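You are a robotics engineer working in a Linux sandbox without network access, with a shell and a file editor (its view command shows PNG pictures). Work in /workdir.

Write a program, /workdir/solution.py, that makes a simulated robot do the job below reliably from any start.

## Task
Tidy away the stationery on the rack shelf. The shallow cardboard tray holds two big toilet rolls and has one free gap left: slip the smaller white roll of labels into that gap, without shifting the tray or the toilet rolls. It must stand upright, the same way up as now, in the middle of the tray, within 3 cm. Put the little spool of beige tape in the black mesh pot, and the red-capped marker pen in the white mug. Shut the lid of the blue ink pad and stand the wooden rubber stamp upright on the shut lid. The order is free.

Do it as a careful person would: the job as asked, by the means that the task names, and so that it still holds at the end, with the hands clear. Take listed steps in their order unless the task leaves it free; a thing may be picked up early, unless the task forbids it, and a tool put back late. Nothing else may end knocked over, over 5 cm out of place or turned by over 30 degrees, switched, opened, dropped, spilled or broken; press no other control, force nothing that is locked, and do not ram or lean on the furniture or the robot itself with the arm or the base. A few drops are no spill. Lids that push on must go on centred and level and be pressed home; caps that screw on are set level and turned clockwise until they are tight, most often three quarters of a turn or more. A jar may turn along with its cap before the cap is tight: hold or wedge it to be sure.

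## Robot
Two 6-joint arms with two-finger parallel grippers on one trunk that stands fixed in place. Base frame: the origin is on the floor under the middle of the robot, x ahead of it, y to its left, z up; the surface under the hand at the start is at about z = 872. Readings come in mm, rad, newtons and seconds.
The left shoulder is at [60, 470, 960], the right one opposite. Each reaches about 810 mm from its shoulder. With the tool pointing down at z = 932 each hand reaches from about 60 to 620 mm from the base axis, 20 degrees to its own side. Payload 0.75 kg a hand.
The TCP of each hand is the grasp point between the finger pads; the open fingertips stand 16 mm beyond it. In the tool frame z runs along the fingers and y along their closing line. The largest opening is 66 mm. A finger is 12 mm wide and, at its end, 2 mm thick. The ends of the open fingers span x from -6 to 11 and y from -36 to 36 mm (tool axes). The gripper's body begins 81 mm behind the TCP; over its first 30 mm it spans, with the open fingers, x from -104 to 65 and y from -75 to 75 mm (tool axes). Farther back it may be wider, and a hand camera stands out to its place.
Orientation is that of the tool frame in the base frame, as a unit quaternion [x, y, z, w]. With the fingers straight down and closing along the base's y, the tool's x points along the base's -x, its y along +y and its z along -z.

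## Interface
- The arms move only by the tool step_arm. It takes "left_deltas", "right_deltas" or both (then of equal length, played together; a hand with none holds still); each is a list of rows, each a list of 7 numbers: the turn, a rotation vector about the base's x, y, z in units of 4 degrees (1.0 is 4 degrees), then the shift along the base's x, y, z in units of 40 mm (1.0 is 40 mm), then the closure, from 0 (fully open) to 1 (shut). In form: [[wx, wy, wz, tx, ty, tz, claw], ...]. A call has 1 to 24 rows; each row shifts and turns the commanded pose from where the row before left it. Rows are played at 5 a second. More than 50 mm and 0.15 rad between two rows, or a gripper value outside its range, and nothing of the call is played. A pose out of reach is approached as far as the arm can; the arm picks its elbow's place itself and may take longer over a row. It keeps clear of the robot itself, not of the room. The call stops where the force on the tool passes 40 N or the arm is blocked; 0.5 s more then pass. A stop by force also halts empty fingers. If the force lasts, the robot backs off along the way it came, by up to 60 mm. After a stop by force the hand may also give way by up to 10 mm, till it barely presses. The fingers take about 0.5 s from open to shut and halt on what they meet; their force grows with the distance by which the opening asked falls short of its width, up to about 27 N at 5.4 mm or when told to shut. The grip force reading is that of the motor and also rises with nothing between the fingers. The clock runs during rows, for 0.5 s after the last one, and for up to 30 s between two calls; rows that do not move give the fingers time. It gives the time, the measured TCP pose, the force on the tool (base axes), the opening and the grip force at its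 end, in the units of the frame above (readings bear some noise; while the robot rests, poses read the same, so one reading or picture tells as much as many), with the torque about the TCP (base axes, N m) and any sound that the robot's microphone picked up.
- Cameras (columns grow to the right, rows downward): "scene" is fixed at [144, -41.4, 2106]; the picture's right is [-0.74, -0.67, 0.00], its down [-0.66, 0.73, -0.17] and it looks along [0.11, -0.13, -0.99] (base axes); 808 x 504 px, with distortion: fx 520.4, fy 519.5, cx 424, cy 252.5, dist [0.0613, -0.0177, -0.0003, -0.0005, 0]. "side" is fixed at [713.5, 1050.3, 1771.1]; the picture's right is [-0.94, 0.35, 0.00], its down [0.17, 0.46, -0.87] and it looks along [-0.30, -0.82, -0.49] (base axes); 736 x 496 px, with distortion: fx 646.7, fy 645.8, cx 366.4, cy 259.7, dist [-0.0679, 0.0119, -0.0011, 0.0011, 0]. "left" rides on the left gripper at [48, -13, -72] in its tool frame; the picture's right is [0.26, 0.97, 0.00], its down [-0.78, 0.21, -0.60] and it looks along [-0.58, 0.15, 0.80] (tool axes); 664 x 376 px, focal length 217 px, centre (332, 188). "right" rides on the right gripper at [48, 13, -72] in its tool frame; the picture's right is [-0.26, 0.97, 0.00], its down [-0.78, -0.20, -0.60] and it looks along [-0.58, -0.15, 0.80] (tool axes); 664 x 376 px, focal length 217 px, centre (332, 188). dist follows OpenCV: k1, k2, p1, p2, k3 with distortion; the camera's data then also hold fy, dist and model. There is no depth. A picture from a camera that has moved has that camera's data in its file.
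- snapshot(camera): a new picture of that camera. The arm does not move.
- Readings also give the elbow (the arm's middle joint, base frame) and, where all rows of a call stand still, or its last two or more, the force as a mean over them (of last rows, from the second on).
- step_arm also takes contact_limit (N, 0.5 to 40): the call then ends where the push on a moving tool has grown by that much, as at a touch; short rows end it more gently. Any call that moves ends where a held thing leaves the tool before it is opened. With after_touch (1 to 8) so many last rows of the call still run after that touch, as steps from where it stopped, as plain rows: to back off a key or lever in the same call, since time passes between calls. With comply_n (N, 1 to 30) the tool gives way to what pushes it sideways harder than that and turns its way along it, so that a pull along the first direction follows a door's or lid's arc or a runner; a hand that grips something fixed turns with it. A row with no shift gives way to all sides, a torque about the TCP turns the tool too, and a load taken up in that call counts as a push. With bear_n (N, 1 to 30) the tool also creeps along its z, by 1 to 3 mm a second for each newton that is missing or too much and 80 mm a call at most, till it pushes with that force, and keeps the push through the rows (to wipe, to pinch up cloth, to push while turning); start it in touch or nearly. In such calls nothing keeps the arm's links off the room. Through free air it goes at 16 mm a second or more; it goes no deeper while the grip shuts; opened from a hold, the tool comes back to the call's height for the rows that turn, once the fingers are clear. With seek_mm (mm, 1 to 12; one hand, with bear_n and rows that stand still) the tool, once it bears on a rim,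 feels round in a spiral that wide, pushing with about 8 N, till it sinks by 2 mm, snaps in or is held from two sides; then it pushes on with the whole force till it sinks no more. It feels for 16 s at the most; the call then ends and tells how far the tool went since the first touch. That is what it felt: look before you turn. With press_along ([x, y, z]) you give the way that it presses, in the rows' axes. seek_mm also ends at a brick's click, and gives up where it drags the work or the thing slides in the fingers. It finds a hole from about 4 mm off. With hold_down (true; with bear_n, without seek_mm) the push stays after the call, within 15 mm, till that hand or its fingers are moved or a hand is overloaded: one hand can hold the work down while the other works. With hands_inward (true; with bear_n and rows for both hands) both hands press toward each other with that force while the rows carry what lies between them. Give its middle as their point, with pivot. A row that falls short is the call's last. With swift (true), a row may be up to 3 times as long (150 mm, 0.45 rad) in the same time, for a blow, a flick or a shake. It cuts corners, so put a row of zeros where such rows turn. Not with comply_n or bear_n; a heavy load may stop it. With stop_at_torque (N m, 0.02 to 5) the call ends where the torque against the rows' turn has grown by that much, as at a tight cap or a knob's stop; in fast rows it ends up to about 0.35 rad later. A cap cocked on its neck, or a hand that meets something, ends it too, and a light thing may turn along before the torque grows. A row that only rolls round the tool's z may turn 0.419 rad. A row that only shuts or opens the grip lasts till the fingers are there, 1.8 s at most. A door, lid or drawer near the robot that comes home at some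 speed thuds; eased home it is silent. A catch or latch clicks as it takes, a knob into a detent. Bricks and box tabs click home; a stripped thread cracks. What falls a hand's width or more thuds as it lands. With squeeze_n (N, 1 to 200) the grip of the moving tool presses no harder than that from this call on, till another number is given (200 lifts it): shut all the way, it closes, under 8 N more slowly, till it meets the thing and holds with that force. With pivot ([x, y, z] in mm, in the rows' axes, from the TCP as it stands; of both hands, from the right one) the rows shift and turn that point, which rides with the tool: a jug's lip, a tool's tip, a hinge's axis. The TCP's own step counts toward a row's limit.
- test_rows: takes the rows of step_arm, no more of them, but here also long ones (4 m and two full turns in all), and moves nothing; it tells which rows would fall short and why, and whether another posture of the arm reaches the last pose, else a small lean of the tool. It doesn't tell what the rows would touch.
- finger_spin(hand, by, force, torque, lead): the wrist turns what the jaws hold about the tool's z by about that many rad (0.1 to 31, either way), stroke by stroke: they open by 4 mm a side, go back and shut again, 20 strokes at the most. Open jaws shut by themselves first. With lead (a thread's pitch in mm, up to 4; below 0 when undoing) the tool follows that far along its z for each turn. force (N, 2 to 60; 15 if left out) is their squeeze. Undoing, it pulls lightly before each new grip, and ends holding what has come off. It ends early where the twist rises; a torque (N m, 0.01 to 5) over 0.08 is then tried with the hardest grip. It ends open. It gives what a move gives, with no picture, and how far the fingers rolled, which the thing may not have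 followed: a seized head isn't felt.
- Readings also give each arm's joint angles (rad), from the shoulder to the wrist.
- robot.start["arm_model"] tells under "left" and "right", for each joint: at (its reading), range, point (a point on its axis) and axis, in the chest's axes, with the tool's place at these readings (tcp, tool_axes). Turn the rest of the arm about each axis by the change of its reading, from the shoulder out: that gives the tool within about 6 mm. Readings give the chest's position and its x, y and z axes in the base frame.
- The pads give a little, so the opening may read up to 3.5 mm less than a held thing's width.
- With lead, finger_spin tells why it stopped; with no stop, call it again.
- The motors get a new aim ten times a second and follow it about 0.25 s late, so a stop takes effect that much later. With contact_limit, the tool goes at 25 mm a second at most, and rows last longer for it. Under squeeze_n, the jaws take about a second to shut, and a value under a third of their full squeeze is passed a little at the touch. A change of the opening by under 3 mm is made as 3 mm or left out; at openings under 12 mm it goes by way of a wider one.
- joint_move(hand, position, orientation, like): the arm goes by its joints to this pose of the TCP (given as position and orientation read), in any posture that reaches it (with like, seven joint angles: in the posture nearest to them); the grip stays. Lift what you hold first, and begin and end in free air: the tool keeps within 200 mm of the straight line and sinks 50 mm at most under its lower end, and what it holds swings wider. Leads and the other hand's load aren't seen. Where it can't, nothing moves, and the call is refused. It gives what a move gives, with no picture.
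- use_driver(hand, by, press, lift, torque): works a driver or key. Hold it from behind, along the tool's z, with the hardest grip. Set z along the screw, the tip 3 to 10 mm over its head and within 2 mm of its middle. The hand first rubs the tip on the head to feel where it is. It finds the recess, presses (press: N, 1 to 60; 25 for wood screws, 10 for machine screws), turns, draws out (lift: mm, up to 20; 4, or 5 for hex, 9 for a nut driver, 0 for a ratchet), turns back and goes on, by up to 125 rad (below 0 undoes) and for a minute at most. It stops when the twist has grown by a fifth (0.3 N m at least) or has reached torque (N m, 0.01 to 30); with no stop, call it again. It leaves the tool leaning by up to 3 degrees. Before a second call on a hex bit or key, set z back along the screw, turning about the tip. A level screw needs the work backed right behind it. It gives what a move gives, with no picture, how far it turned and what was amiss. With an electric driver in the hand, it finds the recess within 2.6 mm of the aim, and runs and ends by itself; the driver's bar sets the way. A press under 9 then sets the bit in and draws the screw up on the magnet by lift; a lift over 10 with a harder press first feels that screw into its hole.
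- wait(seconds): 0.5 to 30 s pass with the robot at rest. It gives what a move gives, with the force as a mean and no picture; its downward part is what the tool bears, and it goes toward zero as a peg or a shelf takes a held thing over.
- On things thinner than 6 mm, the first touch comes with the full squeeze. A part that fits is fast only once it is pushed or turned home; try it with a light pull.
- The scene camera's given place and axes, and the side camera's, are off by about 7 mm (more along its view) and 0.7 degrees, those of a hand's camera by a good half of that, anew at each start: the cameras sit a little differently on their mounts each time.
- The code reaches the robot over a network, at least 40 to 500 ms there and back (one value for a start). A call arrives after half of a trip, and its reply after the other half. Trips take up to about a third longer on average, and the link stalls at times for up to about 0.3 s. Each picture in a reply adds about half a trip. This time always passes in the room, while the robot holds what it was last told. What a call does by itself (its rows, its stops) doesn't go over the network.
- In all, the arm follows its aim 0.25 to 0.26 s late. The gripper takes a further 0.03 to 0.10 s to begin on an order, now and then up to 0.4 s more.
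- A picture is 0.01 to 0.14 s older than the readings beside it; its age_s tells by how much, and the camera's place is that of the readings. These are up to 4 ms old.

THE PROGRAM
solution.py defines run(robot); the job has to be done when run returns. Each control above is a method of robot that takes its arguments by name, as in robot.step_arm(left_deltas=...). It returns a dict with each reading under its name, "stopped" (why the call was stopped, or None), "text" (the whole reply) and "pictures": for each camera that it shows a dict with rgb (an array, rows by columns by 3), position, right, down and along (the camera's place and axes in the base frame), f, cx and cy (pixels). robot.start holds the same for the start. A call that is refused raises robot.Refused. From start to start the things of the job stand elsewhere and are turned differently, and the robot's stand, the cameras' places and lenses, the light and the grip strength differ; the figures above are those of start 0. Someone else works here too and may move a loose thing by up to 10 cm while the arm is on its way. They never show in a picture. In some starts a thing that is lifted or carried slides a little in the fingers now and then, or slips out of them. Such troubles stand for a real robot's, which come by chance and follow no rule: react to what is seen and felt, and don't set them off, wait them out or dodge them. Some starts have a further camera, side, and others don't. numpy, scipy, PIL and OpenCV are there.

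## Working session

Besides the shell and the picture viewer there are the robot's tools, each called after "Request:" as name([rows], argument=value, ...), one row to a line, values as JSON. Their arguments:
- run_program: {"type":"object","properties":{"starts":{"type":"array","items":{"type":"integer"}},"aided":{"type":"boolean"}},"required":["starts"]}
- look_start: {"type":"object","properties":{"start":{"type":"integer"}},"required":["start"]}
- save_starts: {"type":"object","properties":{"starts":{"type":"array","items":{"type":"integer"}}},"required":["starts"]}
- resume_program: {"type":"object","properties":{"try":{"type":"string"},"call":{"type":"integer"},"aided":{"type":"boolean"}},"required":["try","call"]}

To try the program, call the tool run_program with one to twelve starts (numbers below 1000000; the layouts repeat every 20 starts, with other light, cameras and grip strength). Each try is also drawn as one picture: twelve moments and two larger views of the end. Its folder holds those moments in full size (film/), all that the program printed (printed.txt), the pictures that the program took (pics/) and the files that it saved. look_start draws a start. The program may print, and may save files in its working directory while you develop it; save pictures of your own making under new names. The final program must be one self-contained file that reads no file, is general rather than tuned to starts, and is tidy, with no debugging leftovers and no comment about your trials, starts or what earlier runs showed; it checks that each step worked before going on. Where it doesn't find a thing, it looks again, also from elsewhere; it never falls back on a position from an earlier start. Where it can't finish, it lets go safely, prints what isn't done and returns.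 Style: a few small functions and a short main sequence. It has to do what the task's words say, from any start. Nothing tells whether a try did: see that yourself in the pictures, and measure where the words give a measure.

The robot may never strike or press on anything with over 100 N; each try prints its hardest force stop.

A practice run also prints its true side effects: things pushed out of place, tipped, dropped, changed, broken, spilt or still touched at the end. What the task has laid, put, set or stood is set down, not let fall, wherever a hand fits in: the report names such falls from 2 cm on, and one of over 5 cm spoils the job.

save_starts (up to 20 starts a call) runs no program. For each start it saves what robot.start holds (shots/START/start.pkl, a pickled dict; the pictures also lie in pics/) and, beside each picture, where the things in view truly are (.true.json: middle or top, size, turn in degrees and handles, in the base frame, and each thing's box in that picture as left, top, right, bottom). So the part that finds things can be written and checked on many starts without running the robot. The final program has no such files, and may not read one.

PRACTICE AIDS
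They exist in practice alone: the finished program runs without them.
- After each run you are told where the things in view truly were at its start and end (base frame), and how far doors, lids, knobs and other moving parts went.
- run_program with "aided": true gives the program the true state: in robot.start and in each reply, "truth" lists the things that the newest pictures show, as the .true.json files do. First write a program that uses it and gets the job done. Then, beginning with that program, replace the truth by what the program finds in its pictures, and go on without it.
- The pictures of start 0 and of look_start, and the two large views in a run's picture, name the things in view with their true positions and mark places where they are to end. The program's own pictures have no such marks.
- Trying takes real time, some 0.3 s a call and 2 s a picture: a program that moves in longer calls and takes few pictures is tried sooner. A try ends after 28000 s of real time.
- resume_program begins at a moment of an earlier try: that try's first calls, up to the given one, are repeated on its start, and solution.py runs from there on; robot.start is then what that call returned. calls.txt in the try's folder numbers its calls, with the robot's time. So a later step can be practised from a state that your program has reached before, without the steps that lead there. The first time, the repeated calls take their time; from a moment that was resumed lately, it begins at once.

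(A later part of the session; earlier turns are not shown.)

```bash
cd /workdir; cat > tr.py <<'E'
import json,glob,pickle,os
import numpy as np
def truth(s):
    T={}
    for f in sorted(glob.glob(f'/workdir/shots/{s}/pics/*.true.json')):
        for t in json.load(open(f))['things']:
            n=t['name']
            if n=='toilet roll':
                L=T.setdefault(n,[])
                if not any(x['centre']==t['centre'] for x in L): L.append(t)
            else: T.setdefault(n,t)
    return T
def start(s): return pickle.load(open(f'/workdir/shots/{s}/start.pkl','rb'))
E
python3 -c "
from tr import *
names=['label roll','tape roll on its spool','pen pot','marker pen','mug','rubber stamp','ink pad','cardboard tray']
for n in names:
    print(n)
    for s in range(20):
        t=truth(s).get(n)
        print('  ',s,t and (t['centre'],t['size'],t['yaw'],t['tilt'],t['foot_top_z'],t.get('handles','')))
print('lid')
for s in range(20):
    t=truth(s).get('ink pad lid'); print(s,t and {k:v for k,v in t.items() if k not in('box','name','moves','shut_open')})
for s in range(20):
    print(s,[(t['centre'],t['size']) for t in truth(s)['toilet roll']], set(truth(s))-set(names)-{'toilet roll','ink pad lid','delivery tray'})
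"
```

```text
label roll
   0 ([287.0, -283.0, 898.0], [66.0, 66.0, 52.0], -60.0, 0, [872.0, 924.0], '')
   1 ([266.0, -322.0, 898.0], [66.0, 66.0, 52.0], -175.0, 0, [872.0, 924.0], '')
   2 ([288.0, -322.0, 898.0], [66.0, 66.0, 52.0], 85.0, 0, [872.0, 924.0], '')
   3 ([284.0, -342.0, 898.0], [66.0, 66.0, 52.0], 8.0, 0, [872.0, 924.0], '')
   4 ([282.0, -330.0, 898.0], [66.0, 66.0, 52.0], -145.0, 0, [872.0, 924.0], '')
   5 ([320.0, -336.0, 898.0], [66.0, 66.0, 52.0], -107.0, 0, [872.0, 924.0], '')
   6 ([340.0, -343.0, 898.0], [66.0, 66.0, 52.0], 94.0, 0, [872.0, 924.0], '')
   7 ([273.0, -349.0, 898.0], [66.0, 66.0, 52.0], 161.0, 0, [872.0, 924.0], '')
   8 ([299.0, -302.0, 898.0], [66.0, 66.0, 52.0], 140.0, 0, [872.0, 924.0], '')
   9 ([351.0, -288.0, 898.0], [66.0, 66.0, 52.0], 152.0, 0, [872.0, 924.0], '')
   10 ([285.0, -286.0, 898.0], [66.0, 66.0, 52.0], 98.0, 0, [872.0, 924.0], '')
   11 ([288.0, -326.0, 898.0], [66.0, 66.0, 52.0], -5.0, 0, [872.0, 924.0], '')
   12 ([308.0, -351.0, 898.0], [66.0, 66.0, 52.0], 34.0, 0, [872.0, 924.0], '')
   13 ([363.0, -361.0, 898.0], [66.0, 66.0, 52.0], -13.0, 0, [872.0, 924.0], '')
   14 ([293.0, -306.0, 898.0], [66.0, 66.0, 52.0], 34.0, 0, [872.0, 924.0], '')
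   15 ([342.0, -298.0, 898.0], [66.0, 66.0, 52.0], 86.0, 0, [872.0, 924.0], '')
   16 ([295.0, -281.0, 898.0], [66.0, 66.0, 52.0], 67.0, 0, [872.0, 924.0], '')
   17 ([330.0, -280.0, 898.0], [66.0, 66.0, 52.0], -90.0, 0, [872.0, 924.0], '')
   18 ([271.0, -295.0, 898.0], [66.0, 66.0, 52.0], -132.0, 0, [872.0, 924.0], '')
   19 ([271.0, -324.0, 898.0], [66.0, 66.0, 52.0], -76.0, 0, [872.0, 924.0], '')
tape roll on its spool
   0 ([309.0, -152.0, 893.0], [50.0, 50.0, 42.0], 136.0, 0, [872.0, 914.0], '')
   1 ([341.0, -112.0, 893.0], [50.0, 50.0, 42.0], 55.0, 0, [872.0, 914.0], '')
   2 ([268.0, -213.0, 893.0], [50.0, 50.0, 42.0], 137.0, 0, [872.0, 914.0], '')
   3 ([270.0, -183.0, 893.0], [50.0, 50.0, 42.0], -169.0, 0, [872.0, 914.0], '')
   4 ([292.0, -196.0, 893.0], [50.0, 50.0, 42.0], 164.0, 0, [872.0, 914.0], '')
   5 ([326.0, -239.0, 893.0], [50.0, 50.0, 42.0], -180.0, 0, [872.0, 914.0], '')
   6 ([274.0, -203.0, 893.0], [50.0, 50.0, 42.0], 37.0, 0, [872.0, 914.0], '')
   7 ([265.0, -257.0, 893.0], [50.0, 50.0, 42.0], 32.0, 0, [872.0, 914.0], '')
   8 ([275.0, -158.0, 893.0], [50.0, 50.0, 42.0], 0.0, 0, [872.0, 914.0], '')
   9 ([292.0, -182.0, 893.0], [50.0, 50.0, 42.0], -174.0, 0, [872.0, 914.0], '')
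   10 ([347.0, -170.0, 893.0], [50.0, 50.0, 42.0], -17.0, 0, [872.0, 914.0], '')
   11 ([279.0, -206.0, 893.0], [50.0, 50.0, 42.0], 46.0, 0, [872.0, 914.0], '')
   12 ([262.0, -215.0, 893.0], [50.0, 50.0, 42.0], -155.0, 0, [872.0, 914.0], '')
   13 ([307.0, -258.0, 893.0], [50.0, 50.0, 42.0], 103.0, 0, [872.0, 914.0], '')
   14 ([318.0, -171.0, 893.0], [50.0, 50.0, 42.0], -159.0, 0, [872.0, 914.0], '')
   15 ([256.0, -177.0, 893.0], [50.0, 50.0, 42.0], 90.0, 0, [872.0, 914.0], '')
   16 ([283.0, -173.0, 893.0], [50.0, 50.0, 42.0], -163.0, 0, [872.0, 914.0], '')
   17 ([320.0, -180.0, 893.0], [50.0, 50.0, 42.0], -90.0, 0, [872.0, 914.0], '')
   18 ([274.0, -207.0, 893.0], [50.0, 50.0, 42.0], 76.0, 0, [872.0, 914.0], '')
   19 ([283.0, -183.0, 893.0], [50.0, 50.0, 42.0], -133.0, 0, [872.0, 914.0], '')
pen pot
   0 ([549.0, -18.0, 921.0], [80.0, 80.0, 98.0], -17.0, 0, [872.0, 970.0], '')
   1 ([537.0, -21.0, 921.0], [80.0, 80.0, 98.0], -53.0, 0, [872.0, 970.0], '')
   2 ([552.0, -27.0, 921.0], [80.0, 80.0, 98.0], -157.0, 0, [872.0, 970.0], '')
   3 ([546.0, -46.0, 921.0], [80.0, 80.0, 98.0], 151.0, 0, [872.0, 970.0], '')
   4 ([556.0, -24.0, 921.0], [80.0, 80.0, 98.0], 170.0, 0, [872.0, 970.0], '')
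   5 ([562.0, -16.0, 921.0], [80.0, 80.0, 98.0], 169.0, 0, [872.0, 970.0], '')
   6 ([540.0, -62.0, 921.0], [80.0, 80.0, 98.0], -112.0, 0, [872.0, 970.0], '')
   7 ([541.0, -103.0, 921.0], [80.0, 80.0, 98.0], -80.0, 0, [872.0, 970.0], '')
   8 ([533.0, -31.0, 921.0], [80.0, 80.0, 98.0], -104.0, 0, [872.0, 970.0], '')
   9 ([536.0, -17.0, 921.0], [80.0, 80.0, 98.0], -125.0, 0, [872.0, 970.0], '')
   10 ([561.0, -28.0, 921.0], [80.0, 80.0, 98.0], -132.0, 0, [872.0, 970.0], '')
   11 ([554.0, -54.0, 921.0], [80.0, 80.0, 98.0], -63.0, 0, [872.0, 970.0], '')
   12 ([545.0, -57.0, 921.0], [80.0, 80.0, 98.0], 105.0, 0, [872.0, 970.0], '')
   13 ([582.0, -12.0, 921.0], [80.0, 80.0, 98.0], 164.0, 0, [872.0, 970.0], '')
   14 ([526.0, -30.0, 921.0], [80.0, 80.0, 98.0], -90.0, 0, [872.0, 970.0], '')
   15 ([539.0, -48.0, 921.0], [80.0, 80.0, 98.0], -143.0, 0, [872.0, 970.0], '')
   16 ([528.0, -30.0, 921.0], [80.0, 80.0, 98.0], -90.0, 0, [872.0, 970.0], '')
   17 ([550.0, -30.0, 921.0], [80.0, 80.0, 98.0], -90.0, 0, [872.0, 970.0], '')
   18 ([575.0, -40.0, 921.0], [80.0, 80.0, 98.0], 98.0, 0, [872.0, 970.0], '')
   19 ([547.0, -25.0, 921.0], [80.0, 80.0, 98.0], -87.0, 0, [872.0, 970.0], '')
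marker pen
   0 ([361.0, -442.0, 881.0], [135.0, 20.0, 18.0], -179.0, 0, [872.0, 890.0], '')
   1 ([387.0, -517.0, 881.0], [135.0, 20.0, 18.0], -22.0, 0, [872.0, 890.0], '')
   2 ([274.0, -516.0, 881.0], [135.0, 20.0, 18.0], 87.0, 0, [872.0, 890.0], '')
   3 ([293.0, -632.0, 881.0], [135.0, 20.0, 18.0], 53.0, 0, [872.0, 890.0], '')
   4 ([399.0, -560.0, 881.0], [135.0, 20.0, 18.0], 138.0, 0, [872.0, 890.0], '')
   5 ([338.0, -511.0, 881.0], [135.0, 20.0, 18.0], -5.0, 0, [872.0, 890.0], '')
   6 ([405.0, -551.0, 881.0], [135.0, 20.0, 18.0], -83.0, 0, [872.0, 890.0], '')
   7 ([359.0, -388.0, 881.0], [135.0, 20.0, 18.0], -94.0, 0, [872.0, 890.0], '')
   8 ([313.0, -517.0, 881.0], [135.0, 20.0, 18.0], -25.0, 0, [872.0, 890.0], '')
   9 ([312.0, -447.0, 881.0], [135.0, 20.0, 18.0], -171.0, 0, [872.0, 890.0], '')
   10 ([366.0, -577.0, 881.0], [135.0, 20.0, 18.0], 40.0, 0, [872.0, 890.0], '')
   11 ([386.0, -529.0, 881.0], [135.0, 20.0, 18.0], -160.0, 0, [872.0, 890.0], '')
   12 ([362.0, -638.0, 881.0], [135.0, 20.0, 18.0], 87.0, 0, [872.0, 890.0], '')
   13 ([301.0, -555.0, 881.0], [135.0, 20.0, 18.0], 91.0, 0, [872.0, 890.0], '')
   14 ([393.0, -521.0, 881.0], [135.0, 20.0, 18.0], -172.0, 0, [872.0, 890.0], '')
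   15 ([307.0, -468.0, 881.0], [135.0, 20.0, 18.0], 128.0, 0, [872.0, 890.0], '')
   16 ([324.0, -415.0, 881.0], [135.0, 20.0, 18.0], 96.0, 0, [872.0, 890.0], '')
   17 ([340.0, -450.0, 881.0], [135.0, 20.0, 18.0], -90.0, 0, [872.0, 890.0], '')
   18 ([300.0, -464.0, 881.0], [135.0, 20.0, 18.0], -36.0, 0, [872.0, 890.0], '')
   19 ([341.0, -551.0, 881.0], [135.0, 20.0, 18.0], 8.0, 0, [872.0, 890.0], '')
mug
   0 ([416.0, -587.0, 919.0], [116.0, 78.0, 95.0], -111.0, 0, [872.0, 967.0], [[397.0, -637.0, 927.0]])
   1 ([569.0, -531.0, 919.0], [116.0, 78.0, 95.0], -52.0, 0, [872.0, 967.0], [[602.0, -573.0, 927.0]])
   2 ([458.0, -516.0, 919.0], [116.0, 78.0, 95.0], 174.0, 0, [872.0, 967.0], [[405.0, -511.0, 927.0]])
   3 ([556.0, -637.0, 919.0], [116.0, 78.0, 95.0], -67.0, 0, [872.0, 967.0], [[576.0, -686.0, 927.0]])
   4 ([560.0, -551.0, 919.0], [116.0, 78.0, 95.0], -36.0, 0, [872.0, 967.0], [[604.0, -582.0, 927.0]])
   5 ([534.0, -562.0, 919.0], [116.0, 78.0, 95.0], -22.0, 0, [872.0, 967.0], [[584.0, -582.0, 927.0]])
   6 ([497.0, -558.0, 919.0], [116.0, 78.0, 95.0], 109.0, 0, [872.0, 967.0], [[480.0, -507.0, 927.0]])
   7 ([452.0, -538.0, 919.0], [116.0, 78.0, 95.0], -176.0, 0, [872.0, 967.0], [[399.0, -542.0, 927.0]])
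   8 ([516.0, -576.0, 919.0], [116.0, 78.0, 95.0], -149.0, 0, [872.0, 967.0], [[470.0, -604.0, 927.0]])
   9 ([476.0, -497.0, 919.0], [116.0, 78.0, 95.0], 29.0, 0, [872.0, 967.0], [[522.0, -471.0, 927.0]])
   10 ([555.0, -593.0, 919.0], [116.0, 78.0, 95.0], -52.0, 0, [872.0, 967.0], [[588.0, -636.0, 927.0]])
   11 ([630.0, -514.0, 919.0], [116.0, 78.0, 95.0], 95.0, 0, [872.0, 967.0], [[625.0, -461.0, 927.0]])
   12 ([558.0, -643.0, 919.0], [116.0, 78.0, 95.0], -46.0, 0, [872.0, 967.0], [[596.0, -682.0, 927.0]])
   13 ([502.0, -579.0, 919.0], [116.0, 78.0, 95.0], -110.0, 0, [872.0, 967.0], [[483.0, -629.0, 927.0]])
   14 ([559.0, -592.0, 919.0], [116.0, 78.0, 95.0], -133.0, 0, [872.0, 967.0], [[522.0, -631.0, 927.0]])
   15 ([571.0, -518.0, 919.0], [116.0, 78.0, 95.0], -54.0, 0, [872.0, 967.0], [[603.0, -561.0, 927.0]])
   16 ([583.0, -497.0, 919.0], [116.0, 78.0, 95.0], 142.0, 0, [872.0, 967.0], [[541.0, -464.0, 927.0]])
   17 ([510.0, -508.0, 919.0], [116.0, 78.0, 95.0], -90.0, 0, [872.0, 967.0], [[510.0, -562.0, 927.0]])
   18 ([429.0, -533.0, 919.0], [116.0, 78.0, 95.0], 106.0, 0, [872.0, 967.0], [[414.0, -481.0, 927.0]])
   19 ([601.0, -554.0, 919.0], [116.0, 78.0, 95.0], 118.0, 0, [872.0, 967.0], [[575.0, -507.0, 927.0]])
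rubber stamp
   0 ([279.0, -6.0, 911.0], [62.0, 32.0, 78.0], 152.0, 0, [872.0, 950.0], [[279.0, -6.0, 933.0]])
   1 ([426.0, -100.0, 911.0], [62.0, 32.0, 78.0], 9.0, 0, [872.0, 950.0], [[426.0, -100.0, 933.0]])
   2 ([379.0, -5.0, 911.0], [62.0, 32.0, 78.0], 173.0, 0, [872.0, 950.0], [[379.0, -5.0, 933.0]])
   3 ([271.0, -89.0, 911.0], [62.0, 32.0, 78.0], -6.0, 0, [872.0, 950.0], [[271.0, -89.0, 933.0]])
   4 ([392.0, -70.0, 911.0], [62.0, 32.0, 78.0], 170.0, 0, [872.0, 950.0], [[392.0, -70.0, 933.0]])
   5 ([285.0, -150.0, 911.0], [62.0, 32.0, 78.0], -88.0, 0, [872.0, 950.0], [[285.0, -150.0, 933.0]])
   6 ([303.0, -54.0, 911.0], [62.0, 32.0, 78.0], 4.0, 0, [872.0, 950.0], [[303.0, -54.0, 933.0]])
   7 ([397.0, -76.0, 911.0], [62.0, 32.0, 78.0], 50.0, 0, [872.0, 950.0], [[397.0, -76.0, 933.0]])
   8 ([350.0, -85.0, 911.0], [62.0, 32.0, 78.0], -79.0, 0, [872.0, 950.0], [[350.0, -85.0, 933.0]])
   9 ([244.0, 1.0, 911.0], [62.0, 32.0, 78.0], -93.0, 0, [872.0, 950.0], [[244.0, 1.0, 933.0]])
   10 ([273.0, -106.0, 911.0], [62.0, 32.0, 78.0], 9.0, 0, [872.0, 950.0], [[273.0, -106.0, 933.0]])
   11 ([340.0, -110.0, 911.0], [62.0, 32.0, 78.0], -168.0, 0, [872.0, 950.0], [[340.0, -110.0, 933.0]])
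   12 ([291.0, -40.0, 911.0], [62.0, 32.0, 78.0], 164.0, 0, [872.0, 950.0], [[291.0, -40.0, 933.0]])
   13 ([350.0, -86.0, 911.0], [62.0, 32.0, 78.0], 140.0, 0, [872.0, 950.0], [[350.0, -86.0, 933.0]])
   14 ([303.0, -81.0, 911.0], [62.0, 32.0, 78.0], -76.0, 0, [872.0, 950.0], [[303.0, -81.0, 933.0]])
   15 ([342.0, -172.0, 911.0], [62.0, 32.0, 78.0], 146.0, 0, [872.0, 950.0], [[342.0, -172.0, 933.0]])
   16 ([288.0, 33.0, 911.0], [62.0, 32.0, 78.0], 76.0, 0, [872.0, 950.0], [[288.0, 33.0, 933.0]])
   17 ([300.0, -80.0, 911.0], [62.0, 32.0, 78.0], -90.0, 0, [872.0, 950.0], [[300.0, -80.0, 933.0]])
   18 ([287.0, -86.0, 911.0], [62.0, 32.0, 78.0], -149.0, 0, [872.0, 950.0], [[287.0, -86.0, 933.0]])
   19 ([311.0, -67.0, 911.0], [62.0, 32.0, 78.0], 108.0, 0, [872.0, 950.0], [[311.0, -67.0, 933.0]])
ink pad
   0 ([383.0, 101.0, 879.0], [110.0, 72.0, 14.0], 87.0, 0, [872.0, 886.0], '')
   1 ([367.0, 123.0, 879.0], [110.0, 72.0, 14.0], 154.0, 0, [872.0, 886.0], '')
   2 ([388.0, 122.0, 879.0], [110.0, 72.0, 14.0], 150.0, 0, [872.0, 886.0], '')
   3 ([376.0, 124.0, 879.0], [110.0, 72.0, 14.0], -105.0, 0, [872.0, 886.0], '')
   4 ([428.0, 74.0, 879.0], [110.0, 72.0, 14.0], 51.0, 0, [872.0, 886.0], '')
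   5 ([364.0, 71.0, 879.0], [110.0, 72.0, 14.0], -158.0, 0, [872.0, 886.0], '')
   6 ([367.0, 23.0, 879.0], [110.0, 72.0, 14.0], 11.0, 0, [872.0, 886.0], '')
   7 ([460.0, 52.0, 879.0], [110.0, 72.0, 14.0], -37.0, 0, [872.0, 886.0], '')
   8 ([309.0, 147.0, 879.0], [110.0, 72.0, 14.0], -131.0, 0, [872.0, 886.0], '')
   9 ([355.0, 42.0, 879.0], [110.0, 72.0, 14.0], -151.0, 0, [872.0, 886.0], '')
   10 ([423.0, 167.0, 879.0], [110.0, 72.0, 14.0], 152.0, 0, [872.0, 886.0], '')
   11 ([510.0, 137.0, 879.0], [110.0, 72.0, 14.0], 112.0, 0, [872.0, 886.0], '')
   12 ([478.0, 111.0, 879.0], [110.0, 72.0, 14.0], -175.0, 0, [872.0, 886.0], '')
   13 ([439.0, 89.0, 879.0], [110.0, 72.0, 14.0], 130.0, 0, [872.0, 886.0], '')
   14 ([357.0, 98.0, 879.0], [110.0, 72.0, 14.0], 125.0, 0, [872.0, 886.0], '')
   15 ([359.0, 72.0, 879.0], [110.0, 72.0, 14.0], -155.0, 0, [872.0, 886.0], '')
   16 ([430.0, 90.0, 879.0], [110.0, 72.0, 14.0], -101.0, 0, [872.0, 886.0], '')
   17 ([384.0, 30.0, 879.0], [110.0, 72.0, 14.0], -90.0, 0, [872.0, 886.0], '')
   18 ([395.0, 146.0, 879.0], [110.0, 72.0, 14.0], 112.0, 0, [872.0, 886.0], '')
   19 ([414.0, 135.0, 879.0], [110.0, 72.0, 14.0], -172.0, 0, [872.0, 886.0], '')
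cardboard tray
   0 ([448.0, -250.0, 887.0], [300.0, 160.0, 30.0], -90.0, 0, [872.0, 902.0], '')
   1 ([470.0, -282.0, 887.0], [300.0, 160.0, 30.0], -90.0, 0, [872.0, 902.0], '')
   2 ([470.0, -296.0, 887.0], [300.0, 160.0, 30.0], -90.0, 0, [872.0, 902.0], '')
   3 ([470.0, -306.0, 887.0], [300.0, 160.0, 30.0], -90.0, 0, [872.0, 902.0], '')
   4 ([473.0, -306.0, 887.0], [300.0, 160.0, 30.0], -91.0, 0, [872.0, 902.0], '')
   5 ([470.0, -289.0, 887.0], [300.0, 160.0, 30.0], -90.0, 0, [872.0, 902.0], '')
   6 ([470.0, -314.0, 887.0], [300.0, 160.0, 30.0], -90.0, 0, [872.0, 902.0], '')
   7 ([470.0, -320.0, 887.0], [300.0, 160.0, 30.0], -90.0, 0, [872.0, 902.0], '')
   8 ([470.0, -280.0, 887.0], [300.0, 160.0, 30.0], -90.0, 0, [872.0, 902.0], '')
   9 ([488.0, -250.0, 887.0], [300.0, 160.0, 30.0], -90.0, 0, [872.0, 902.0], '')
   10 ([470.0, -268.0, 887.0], [300.0, 160.0, 30.0], -90.0, 0, [872.0, 902.0], '')
   11 ([470.0, -287.0, 887.0], [300.0, 160.0, 30.0], -90.0, 0, [872.0, 902.0], '')
   12 ([484.0, -316.0, 887.0], [300.0, 160.0, 30.0], -90.0, 0, [872.0, 902.0], '')
   13 ([514.0, -338.0, 887.0], [300.0, 160.0, 30.0], -87.0, 0, [872.0, 902.0], '')
   14 ([457.0, -262.0, 887.0], [300.0, 160.0, 30.0], -95.0, 0, [872.0, 902.0], '')
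   15 ([470.0, -278.0, 887.0], [300.0, 160.0, 30.0], -90.0, 0, [872.0, 902.0], '')
   16 ([448.0, -250.0, 887.0], [300.0, 160.0, 30.0], -90.0, 0, [872.0, 902.0], '')
   17 ([470.0, -250.0, 887.0], [300.0, 160.0, 30.0], -90.0, 0, [872.0, 902.0], '')
   18 ([470.0, -271.0, 887.0], [300.0, 160.0, 30.0], -90.0, 0, [872.0, 902.0], '')
   19 ([470.0, -281.0, 887.0], [300.0, 160.0, 30.0], -90.0, 0, [872.0, 902.0], '')
lid
0 {'centre': [334.0, 104.0, 916.0], 'handles': [[330.0, 104.0, 951.0]], 'axis': [-0.05, -1.0, 0.0], 'pivot': [347.0, 103.0, 881.0], 'now': 100.2}
1 {'centre': [346.0, 79.0, 916.0], 'handles': [[344.0, 75.0, 951.0]], 'axis': [0.9, -0.43, 0.0], 'pivot': [351.0, 90.0, 881.0], 'now': 100.2}
2 {'centre': [364.0, 80.0, 916.0], 'handles': [[362.0, 76.0, 951.0]], 'axis': [0.87, -0.5, 0.0], 'pivot': [370.0, 91.0, 881.0], 'now': 100.2}
3 {'centre': [423.0, 112.0, 916.0], 'handles': [[427.0, 111.0, 951.0]], 'axis': [0.25, 0.97, 0.0], 'pivot': [411.0, 115.0, 881.0], 'now': 100.2}
4 {'centre': [390.0, 105.0, 916.0], 'handles': [[387.0, 108.0, 951.0]], 'axis': [-0.64, -0.77, 0.0], 'pivot': [400.0, 97.0, 881.0], 'now': 100.2}
5 {'centre': [383.0, 26.0, 916.0], 'handles': [[384.0, 22.0, 951.0]], 'axis': [0.92, 0.38, 0.0], 'pivot': [378.0, 38.0, 881.0], 'now': 100.2}
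6 {'centre': [358.0, 71.0, 916.0], 'handles': [[357.0, 75.0, 951.0]], 'axis': [-0.98, -0.19, 0.0], 'pivot': [360.0, 59.0, 881.0], 'now': 100.2}
7 {'centre': [490.0, 91.0, 916.0], 'handles': [[492.0, 94.0, 951.0]], 'axis': [-0.79, 0.61, 0.0], 'pivot': [482.0, 81.0, 881.0], 'now': 100.2}
8 {'centre': [346.0, 115.0, 916.0], 'handles': [[349.0, 112.0, 951.0]], 'axis': [0.65, 0.76, 0.0], 'pivot': [336.0, 123.0, 881.0], 'now': 100.2}
9 {'centre': [379.0, -1.0, 916.0], 'handles': [[381.0, -5.0, 951.0]], 'axis': [0.88, 0.48, 0.0], 'pivot': [373.0, 10.0, 881.0], 'now': 100.2}
10 {'centre': [400.0, 124.0, 916.0], 'handles': [[398.0, 120.0, 951.0]], 'axis': [0.89, -0.46, 0.0], 'pivot': [406.0, 135.0, 881.0], 'now': 100.2}
11 {'centre': [464.0, 118.0, 916.0], 'handles': [[461.0, 117.0, 951.0]], 'axis': [0.38, -0.93, 0.0], 'pivot': [476.0, 123.0, 881.0], 'now': 100.2}
12 {'centre': [482.0, 62.0, 916.0], 'handles': [[483.0, 58.0, 951.0]], 'axis': [1.0, 0.09, 0.0], 'pivot': [481.0, 75.0, 881.0], 'now': 100.2}
13 {'centre': [401.0, 58.0, 916.0], 'handles': [[398.0, 55.0, 951.0]], 'axis': [0.65, -0.76, 0.0], 'pivot': [411.0, 66.0, 881.0], 'now': 100.2}
14 {'centre': [317.0, 70.0, 916.0], 'handles': [[313.0, 67.0, 951.0]], 'axis': [0.57, -0.82, 0.0], 'pivot': [327.0, 77.0, 881.0], 'now': 100.2}
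15 {'centre': [379.0, 27.0, 916.0], 'handles': [[381.0, 24.0, 951.0]], 'axis': [0.91, 0.42, 0.0], 'pivot': [374.0, 39.0, 881.0], 'now': 100.2}
16 {'centre': [478.0, 81.0, 916.0], 'handles': [[482.0, 80.0, 951.0]], 'axis': [0.19, 0.98, 0.0], 'pivot': [466.0, 83.0, 881.0], 'now': 100.2}
17 {'centre': [433.0, 30.0, 916.0], 'handles': [[437.0, 30.0, 951.0]], 'axis': [0.0, 1.0, 0.0], 'pivot': [420.0, 30.0, 881.0], 'now': 100.2}
18 {'centre': [349.0, 127.0, 916.0], 'handles': [[346.0, 126.0, 951.0]], 'axis': [0.38, -0.92, 0.0], 'pivot': [361.0, 132.0, 881.0], 'now': 100.2}
19 {'centre': [421.0, 86.0, 916.0], 'handles': [[421.0, 82.0, 951.0]], 'axis': [0.99, 0.14, 0.0], 'pivot': [419.0, 99.0, 881.0], 'now': 100.2}
0 [([448.0, -340.0, 925.0], [112.0, 112.0, 98.0]), ([448.0, -160.0, 925.0], [112.0, 112.0, 98.0])] {'day pad pack', 'family pad pack'}
1 [([470.0, -192.0, 925.0], [112.0, 112.0, 98.0]), ([470.0, -372.0, 925.0], [112.0, 112.0, 98.0])] {'family pad pack'}
2 [([470.0, -206.0, 925.0], [112.0, 112.0, 98.0]), ([470.0, -386.0, 925.0], [112.0, 112.0, 98.0])] set()
3 [([470.0, -396.0, 925.0], [112.0, 112.0, 98.0]), ([470.0, -216.0, 925.0], [112.0, 112.0, 98.0])] {'day pad pack'}
4 [([472.0, -396.0, 925.0], [112.0, 112.0, 98.0]), ([474.0, -216.0, 925.0], [112.0, 112.0, 98.0])] set()
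5 [([470.0, -199.0, 925.0], [112.0, 112.0, 98.0]), ([470.0, -379.0, 925.0], [112.0, 112.0, 98.0])] {'long pad pack', 'day pad pack'}
6 [([470.0, -224.0, 925.0], [112.0, 112.0, 98.0]), ([470.0, -404.0, 925.0], [112.0, 112.0, 98.0])] {'long pad pack', 'day pad pack'}
7 [([470.0, -230.0, 925.0], [112.0, 112.0, 98.0]), ([470.0, -410.0, 925.0], [112.0, 112.0, 98.0])] {'day pad pack'}
8 [([470.0, -370.0, 925.0], [112.0, 112.0, 98.0]), ([470.0, -190.0, 925.0], [112.0, 112.0, 98.0])] {'day pad pack', 'family pad pack'}
9 [([488.0, -160.0, 925.0], [112.0, 112.0, 98.0]), ([488.0, -340.0, 925.0], [112.0, 112.0, 98.0])] {'family pad pack'}
10 [([470.0, -178.0, 925.0], [112.0, 112.0, 98.0]), ([470.0, -358.0, 925.0], [112.0, 112.0, 98.0])] {'family pad pack'}
11 [([470.0, -197.0, 925.0], [112.0, 112.0, 98.0]), ([470.0, -377.0, 925.0], [112.0, 112.0, 98.0])] set()
12 [([483.0, -406.0, 925.0], [112.0, 112.0, 98.0]), ([485.0, -226.0, 925.0], [112.0, 112.0, 98.0])] {'day pad pack'}
13 [([510.0, -248.0, 925.0], [112.0, 112.0, 98.0]), ([518.0, -428.0, 925.0], [112.0, 112.0, 98.0])] set()
14 [([464.0, -172.0, 925.0], [112.0, 112.0, 98.0]), ([450.0, -352.0, 925.0], [112.0, 112.0, 98.0])] {'day pad pack', 'family pad pack'}
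15 [([470.0, -368.0, 925.0], [112.0, 112.0, 98.0]), ([470.0, -188.0, 925.0], [112.0, 112.0, 98.0])] set()
16 [([448.0, -160.0, 925.0], [112.0, 112.0, 98.0]), ([448.0, -340.0, 925.0], [112.0, 112.0, 98.0])] {'day pad pack', 'family pad pack'}
17 [([470.0, -160.0, 925.0], [112.0, 112.0, 98.0]), ([470.0, -340.0, 925.0], [112.0, 112.0, 98.0])] {'family pad pack'}
18 [([470.0, -181.0, 925.0], [112.0, 112.0, 98.0]), ([470.0, -361.0, 925.0], [112.0, 112.0, 98.0])] {'day pad pack', 'family pad pack'}
19 [([470.0, -371.0, 925.0], [112.0, 112.0, 98.0]), ([470.0, -191.0, 925.0], [112.0, 112.0, 98.0])] set()
```

```bash
cd /workdir; python3 -c "
from tr import *
np.set_printoptions(precision=2,suppress=True,linewidth=200)
for s in range(20):
    d=start(s)
    print(s,d['left_position'],d['right_position'],d['right_orientation'],d['chest position'],list(d['pictures']))
    for c in ['scene','side']:
        if c in d['pictures']:
            p=d['pictures'][c]; print('    ',c,p['position'],p['along'],p['right'],p['f'],p['rgb'].shape,p.get('dist'))
    p=d['pictures']['right']; print('    ',p['f'],p['rgb'].shape,p['cx'],p['cy'],p.get('dist'))
"
mkdir -p my; python3 -c "
from tr import *
import cv2
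for k in range(0,20,6):
    ims=[]
    for s in range(k,min(k+6,20)):
        im=start(s)['pictures']['scene']['rgb'][:,:,::-1].copy()
        im=cv2.resize(im,(808,504))
        cv2.putText(im,str(s),(10,30),0,1,(0,255,255),2)
        ims.append(im)
    while len(ims)<6: ims.append(ims[0]*0)
    cv2.imwrite(f'my/scene{k}.png',np.vstack([np.hstack(ims[i:i+2]) for i in (0,2,4)]))
"
```

```text
0 [300.1, 469.8, 1158.3] [293.7, -298.8, 1157.7] [0.0, 1.0, -0.003, -0.003] [-0.1, -0.2, 960.1] ['scene', 'right', 'left', 'side']
     scene [ 144.   -41.4 2106. ] [ 0.11 -0.13 -0.99] [-0.74 -0.67  0.  ] 520.4 (504, 808, 3) [ 0.06 -0.02 -0.   -0.    0.  ]
     side [ 713.5 1050.3 1771.1] [-0.3  -0.82 -0.49] [-0.94  0.35  0.  ] 646.7 (496, 736, 3) [-0.07  0.01 -0.    0.    0.  ]
     216.9 (376, 664, 3) 332.0 188.0 None
1 [300.5, 470.2, 1157.9] [275.3, -223.4, 1157.4] [0.0, 1.0, -0.002, -0.003] [-0.0, -0.1, 960.1] ['scene', 'right', 'left', 'side']
     scene [ 333.3  744.8 1779.1] [-0.02 -0.79 -0.62] [-1.    0.02  0.  ] 660.6 (504, 808, 3) [ 0.06 -0.02 -0.   -0.    0.  ]
     side [ 666.8 -868.8 1706.6] [-0.25  0.62 -0.74] [0.93 0.37 0.  ] 461.4 (496, 736, 3) [-0.07  0.01 -0.    0.    0.  ]
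     216.9 (376, 664, 3) 332.0 188.0 None
2 [300.7, 469.9, 1186.4] [275.9, -222.5, 1188.0] [-0.001, 1.0, -0.003, -0.002] [0.1, -0.1, 960.1] ['scene', 'right', 'left', 'side']
     scene [ 132.8  161.1 2051.1] [ 0.17 -0.32 -0.93] [-0.88 -0.47  0.  ] 446.8 (504, 808, 3) [ 0.06 -0.02 -0.   -0.    0.  ]
     side [ 707.4  649.7 1690.1] [-0.44 -0.67 -0.59] [-0.83  0.55  0.  ] 624.0 (496, 736, 3) [-0.07  0.01 -0.    0.    0.  ]
     216.9 (376, 664, 3) 332.0 188.0 None
3 [300.3, 469.9, 1157.9] [335.6, -390.2, 1158.0] [-0.001, 1.0, -0.001, -0.004] [0.0, 0.1, 960.0] ['scene', 'right', 'left', 'side']
     scene [ 106.2  -85.2 2169.4] [ 0.18 -0.09 -0.98] [-0.46 -0.89  0.  ] 619.9 (504, 808, 3) [ 0.06 -0.02 -0.   -0.    0.  ]
     side [-367.1 -477.3 1866.6] [ 0.6   0.25 -0.76] [ 0.38 -0.92  0.  ] 532.8 (496, 736, 3) [-0.07  0.01 -0.    0.    0.  ]
     216.9 (376, 664, 3) 332.0 188.0 None
4 [300.1, 470.2, 1158.1] [276.0, -314.5, 1157.7] [0.0, 1.0, -0.002, -0.003] [-0.2, -0.0, 959.8] ['scene', 'right', 'left', 'side']
     scene [ -25.8 -156.9 2086.3] [ 0.35 -0.01 -0.94] [-0.04 -1.    0.  ] 690.5 (504, 808, 3) [ 0.06 -0.02 -0.   -0.    0.  ]
     side [  53.5  618.  1847.3] [ 0.23 -0.63 -0.74] [-0.94 -0.33  0.  ] 436.0 (496, 736, 3) [-0.07  0.01 -0.    0.    0.  ]
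     216.9 (376, 664, 3) 332.0 188.0 None
5 [300.5, 469.9, 1158.1] [313.0, -278.0, 1157.3] [0.0, 1.0, -0.003, -0.004] [0.2, -0.2, 959.9] ['scene', 'right', 'left', 'side']
     scene [ 109.7  174.3 2083.2] [ 0.22 -0.33 -0.92] [-0.83 -0.56  0.  ] 462.8 (504, 808, 3) [ 0.06 -0.02 -0.   -0.    0.  ]
     side [ 418.7  748.8 1744.1] [-0.09 -0.8  -0.59] [-0.99  0.11  0.  ] 612.0 (496, 736, 3) [-0.07  0.01 -0.    0.    0.  ]
     216.9 (376, 664, 3) 332.0 188.0 None
6 [300.4, 469.5, 1158.6] [303.0, -289.4, 1158.0] [0.0, 1.0, -0.003, -0.003] [0.0, 0.2, 959.9] ['scene', 'right', 'left', 'side']
     scene [  79.8  -52.8 2107.1] [ 0.25 -0.15 -0.96] [-0.53 -0.85  0.  ] 519.4 (504, 808, 3) [ 0.06 -0.02 -0.   -0.    0.  ]
     side [ 567.9 -821.  1784.6] [-0.19  0.56 -0.81] [0.94 0.33 0.  ] 453.9 (496, 736, 3) [-0.07  0.01 -0.    0.    0.  ]
     216.9 (376, 664, 3) 332.0 188.0 None
7 [300.6, 469.7, 1157.9] [301.2, -290.8, 1157.2] [-0.001, 1.0, -0.003, -0.004] [0.1, -0.0, 959.9] ['scene', 'right', 'left', 'side']
     scene [  -2.2  -22.3 2055.5] [ 0.32 -0.02 -0.95] [-0.06 -1.    0.  ] 579.9 (504, 808, 3) [ 0.06 -0.02 -0.   -0.    0.  ]
     side [ 403.   681.3 1785.8] [-0.09 -0.76 -0.64] [-0.99  0.12  0.  ] 586.9 (496, 736, 3) [-0.07  0.01 -0.    0.    0.  ]
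     216.9 (376, 664, 3) 332.0 188.0 None
8 [300.5, 470.5, 1158.0] [303.6, -288.5, 1157.3] [-0.001, 1.0, -0.003, -0.004] [-0.1, 0.0, 960.0] ['scene', 'right', 'left', 'side']
     scene [  -6.9  192.3 2069.6] [ 0.37 -0.2  -0.91] [-0.48 -0.88  0.  ] 489.2 (504, 808, 3) [ 0.06 -0.02 -0.   -0.    0.  ]
     side [ 682.7  994.  1934.8] [-0.26 -0.75 -0.6 ] [-0.95  0.33  0.  ] 646.7 (496, 736, 3) [-0.07  0.01 -0.    0.    0.  ]
     216.9 (376, 664, 3) 332.0 188.0 None
9 [300.4, 470.2, 1157.7] [273.9, -224.9, 1157.9] [0.0, 1.0, -0.003, -0.003] [0.1, -0.1, 960.2] ['scene', 'right', 'left', 'side']
     scene [ 719.3 -836.7 1583.8] [-0.39  0.66 -0.64] [0.86 0.51 0.  ] 491.4 (504, 808, 3) [ 0.06 -0.02 -0.   -0.    0.  ]
     side [ 796.1  492.4 1806.4] [-0.45 -0.59 -0.67] [-0.79  0.61  0.  ] 646.7 (496, 736, 3) [-0.07  0.01 -0.    0.    0.  ]
     216.9 (376, 664, 3) 332.0 188.0 None
10 [300.6, 469.7, 1158.1] [284.1, -211.6, 1157.3] [-0.001, 1.0, -0.004, -0.003] [-0.0, -0.2, 960.1] ['scene', 'right', 'left', 'side']
     scene [ 728.6  695.1 1724.3] [-0.39 -0.7  -0.6 ] [-0.87  0.49  0.  ] 638.1 (504, 808, 3) [ 0.06 -0.02 -0.   -0.    0.  ]
     side [ 276.8 -976.  1723.5] [ 0.15  0.71 -0.69] [ 0.98 -0.2   0.  ] 473.5 (496, 736, 3) [-0.07  0.01 -0.    0.    0.  ]
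     216.9 (376, 664, 3) 332.0 188.0 None
11 [300.5, 470.1, 1158.0] [290.4, -203.1, 1157.5] [0.0, 1.0, -0.004, -0.003] [-0.1, -0.0, 960.0] ['scene', 'right', 'left', 'side']
     scene [  24.4   97.1 2085.8] [ 0.39 -0.1  -0.92] [-0.24 -0.97  0.  ] 555.3 (504, 808, 3) [ 0.06 -0.02 -0.   -0.    0.  ]
     side [ 395.7  701.3 1837.3] [-0.06 -0.73 -0.69] [-1.    0.08  0.  ] 547.2 (496, 736, 3) [-0.07  0.01 -0.    0.    0.  ]
     216.9 (376, 664, 3) 332.0 188.0 None
12 [300.4, 469.8, 1157.9] [359.0, -412.9, 1157.3] [0.0, 1.0, -0.002, -0.004] [0.1, 0.2, 959.9] ['scene', 'right', 'left', 'side']
     scene [  37.8  160.5 2125.4] [ 0.33 -0.31 -0.89] [-0.68 -0.73  0.  ] 533.2 (504, 808, 3) [ 0.06 -0.02 -0.   -0.    0.  ]
     side [ 720.3 1084.7 1824.6] [-0.26 -0.82 -0.51] [-0.95  0.3   0.  ] 646.7 (496, 736, 3) [-0.07  0.01 -0.    0.    0.  ]
     216.9 (376, 664, 3) 332.0 188.0 None
13 [300.0, 470.4, 1158.1] [311.4, -280.0, 1158.2] [0.0, 1.0, -0.003, -0.001] [-0.2, 0.1, 960.0] ['scene', 'right', 'left', 'side']
     scene [ 126.9 -300.  2087.2] [ 0.24  0.08 -0.97] [ 0.3  -0.95  0.  ] 690.5 (504, 808, 3) [ 0.06 -0.02 -0.   -0.    0.  ]
     side [ 870.2  640.6 1635.7] [-0.56 -0.64 -0.53] [-0.75  0.66  0.  ] 609.8 (496, 736, 3) [-0.07  0.01 -0.    0.    0.  ]
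     216.9 (376, 664, 3) 332.0 188.0 None
14 [300.4, 470.4, 1158.5] [277.2, -221.1, 1157.5] [0.0, 1.0, -0.004, -0.002] [-0.2, -0.0, 959.9] ['scene', 'right', 'left', 'side']
     scene [  579.6 -1334.5  1771.9] [-0.11  0.8  -0.59] [0.99 0.14 0.  ] 690.5 (504, 808, 3) [ 0.06 -0.02 -0.   -0.    0.  ]
     side [ 540.2  836.9 1605.4] [-0.17 -0.86 -0.48] [-0.98  0.2   0.  ] 642.8 (496, 736, 3) [-0.07  0.01 -0.    0.    0.  ]
     216.9 (376, 664, 3) 332.0 188.0 None
15 [301.0, 469.6, 1175.1] [283.8, -307.9, 1178.2] [0.0, 1.0, -0.003, -0.003] [-0.2, 0.0, 959.8] ['scene', 'right', 'left', 'side']
     scene [ -24.8   12.8 2086.9] [ 0.36 -0.02 -0.93] [-0.05 -1.    0.  ] 634.3 (504, 808, 3) [ 0.06 -0.02 -0.   -0.    0.  ]
     side [ 659.8 -904.8 1642.6] [-0.28  0.66 -0.7 ] [0.92 0.39 0.  ] 486.6 (496, 736, 3) [-0.07  0.01 -0.    0.    0.  ]
     216.9 (376, 664, 3) 332.0 188.0 None
16 [300.7, 470.3, 1157.9] [268.2, -231.6, 1157.8] [0.0, 1.0, -0.002, -0.003] [-0.1, -0.0, 960.0] ['scene', 'right', 'left', 'side']
     scene [  25.1  676.8 1779.2] [ 0.27 -0.69 -0.67] [-0.93 -0.36  0.  ] 490.5 (504, 808, 3) [ 0.06 -0.02 -0.   -0.    0.  ]
     side [ 371.3 -840.3 1778.6] [ 0.01  0.67 -0.74] [ 1.   -0.02  0.  ] 460.8 (496, 736, 3) [-0.07  0.01 -0.    0.    0.  ]
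     216.9 (376, 664, 3) 332.0 188.0 None
17 [300.0, 470.4, 1158.7] [271.9, -227.4, 1158.3] [0.001, 1.0, -0.002, -0.002] [0.1, -0.1, 960.0] ['scene', 'right', 'left', 'side']
     scene [ -67.6  -75.2 2013.7] [ 0.4   0.04 -0.92] [ 0.1 -1.   0. ] 595.7 (504, 808, 3) [ 0.06 -0.02 -0.   -0.    0.  ]
     side [ 699.1  736.4 1616. ] [-0.41 -0.75 -0.52] [-0.88  0.48  0.  ] 646.7 (496, 736, 3) [-0.07  0.01 -0.    0.    0.  ]
     216.9 (376, 664, 3) 332.0 188.0 None
18 [300.5, 470.3, 1158.0] [279.1, -218.0, 1157.6] [-0.001, 1.0, -0.003, -0.003] [-0.1, 0.0, 959.9] ['scene', 'right', 'left', 'side']
     scene [ 114.7  269.5 2016.1] [ 0.18 -0.41 -0.89] [-0.91 -0.4   0.  ] 449.9 (504, 808, 3) [ 0.06 -0.02 -0.   -0.    0.  ]
     side [ 715.9 -660.  1806.6] [-0.39  0.43 -0.81] [0.74 0.67 0.  ] 476.5 (496, 736, 3) [-0.07  0.01 -0.    0.    0.  ]
     216.9 (376, 664, 3) 332.0 188.0 None
19 [300.8, 470.0, 1183.2] [293.0, -298.5, 1186.5] [-0.002, 1.0, -0.002, -0.003] [-0.1, 0.2, 960.1] ['scene', 'right', 'left', 'side']
     scene [  69.1  -83.3 2132.2] [ 0.3  -0.07 -0.95] [-0.22 -0.97  0.  ] 576.2 (504, 808, 3) [ 0.06 -0.02 -0.   -0.    0.  ]
     side [-351.8 -579.9 2229.7] [ 0.49  0.29 -0.82] [ 0.5  -0.86  0.  ] 646.7 (496, 736, 3) [-0.07  0.01 -0.    0.    0.  ]
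     216.9 (376, 664, 3) 332.0 188.0 None
```

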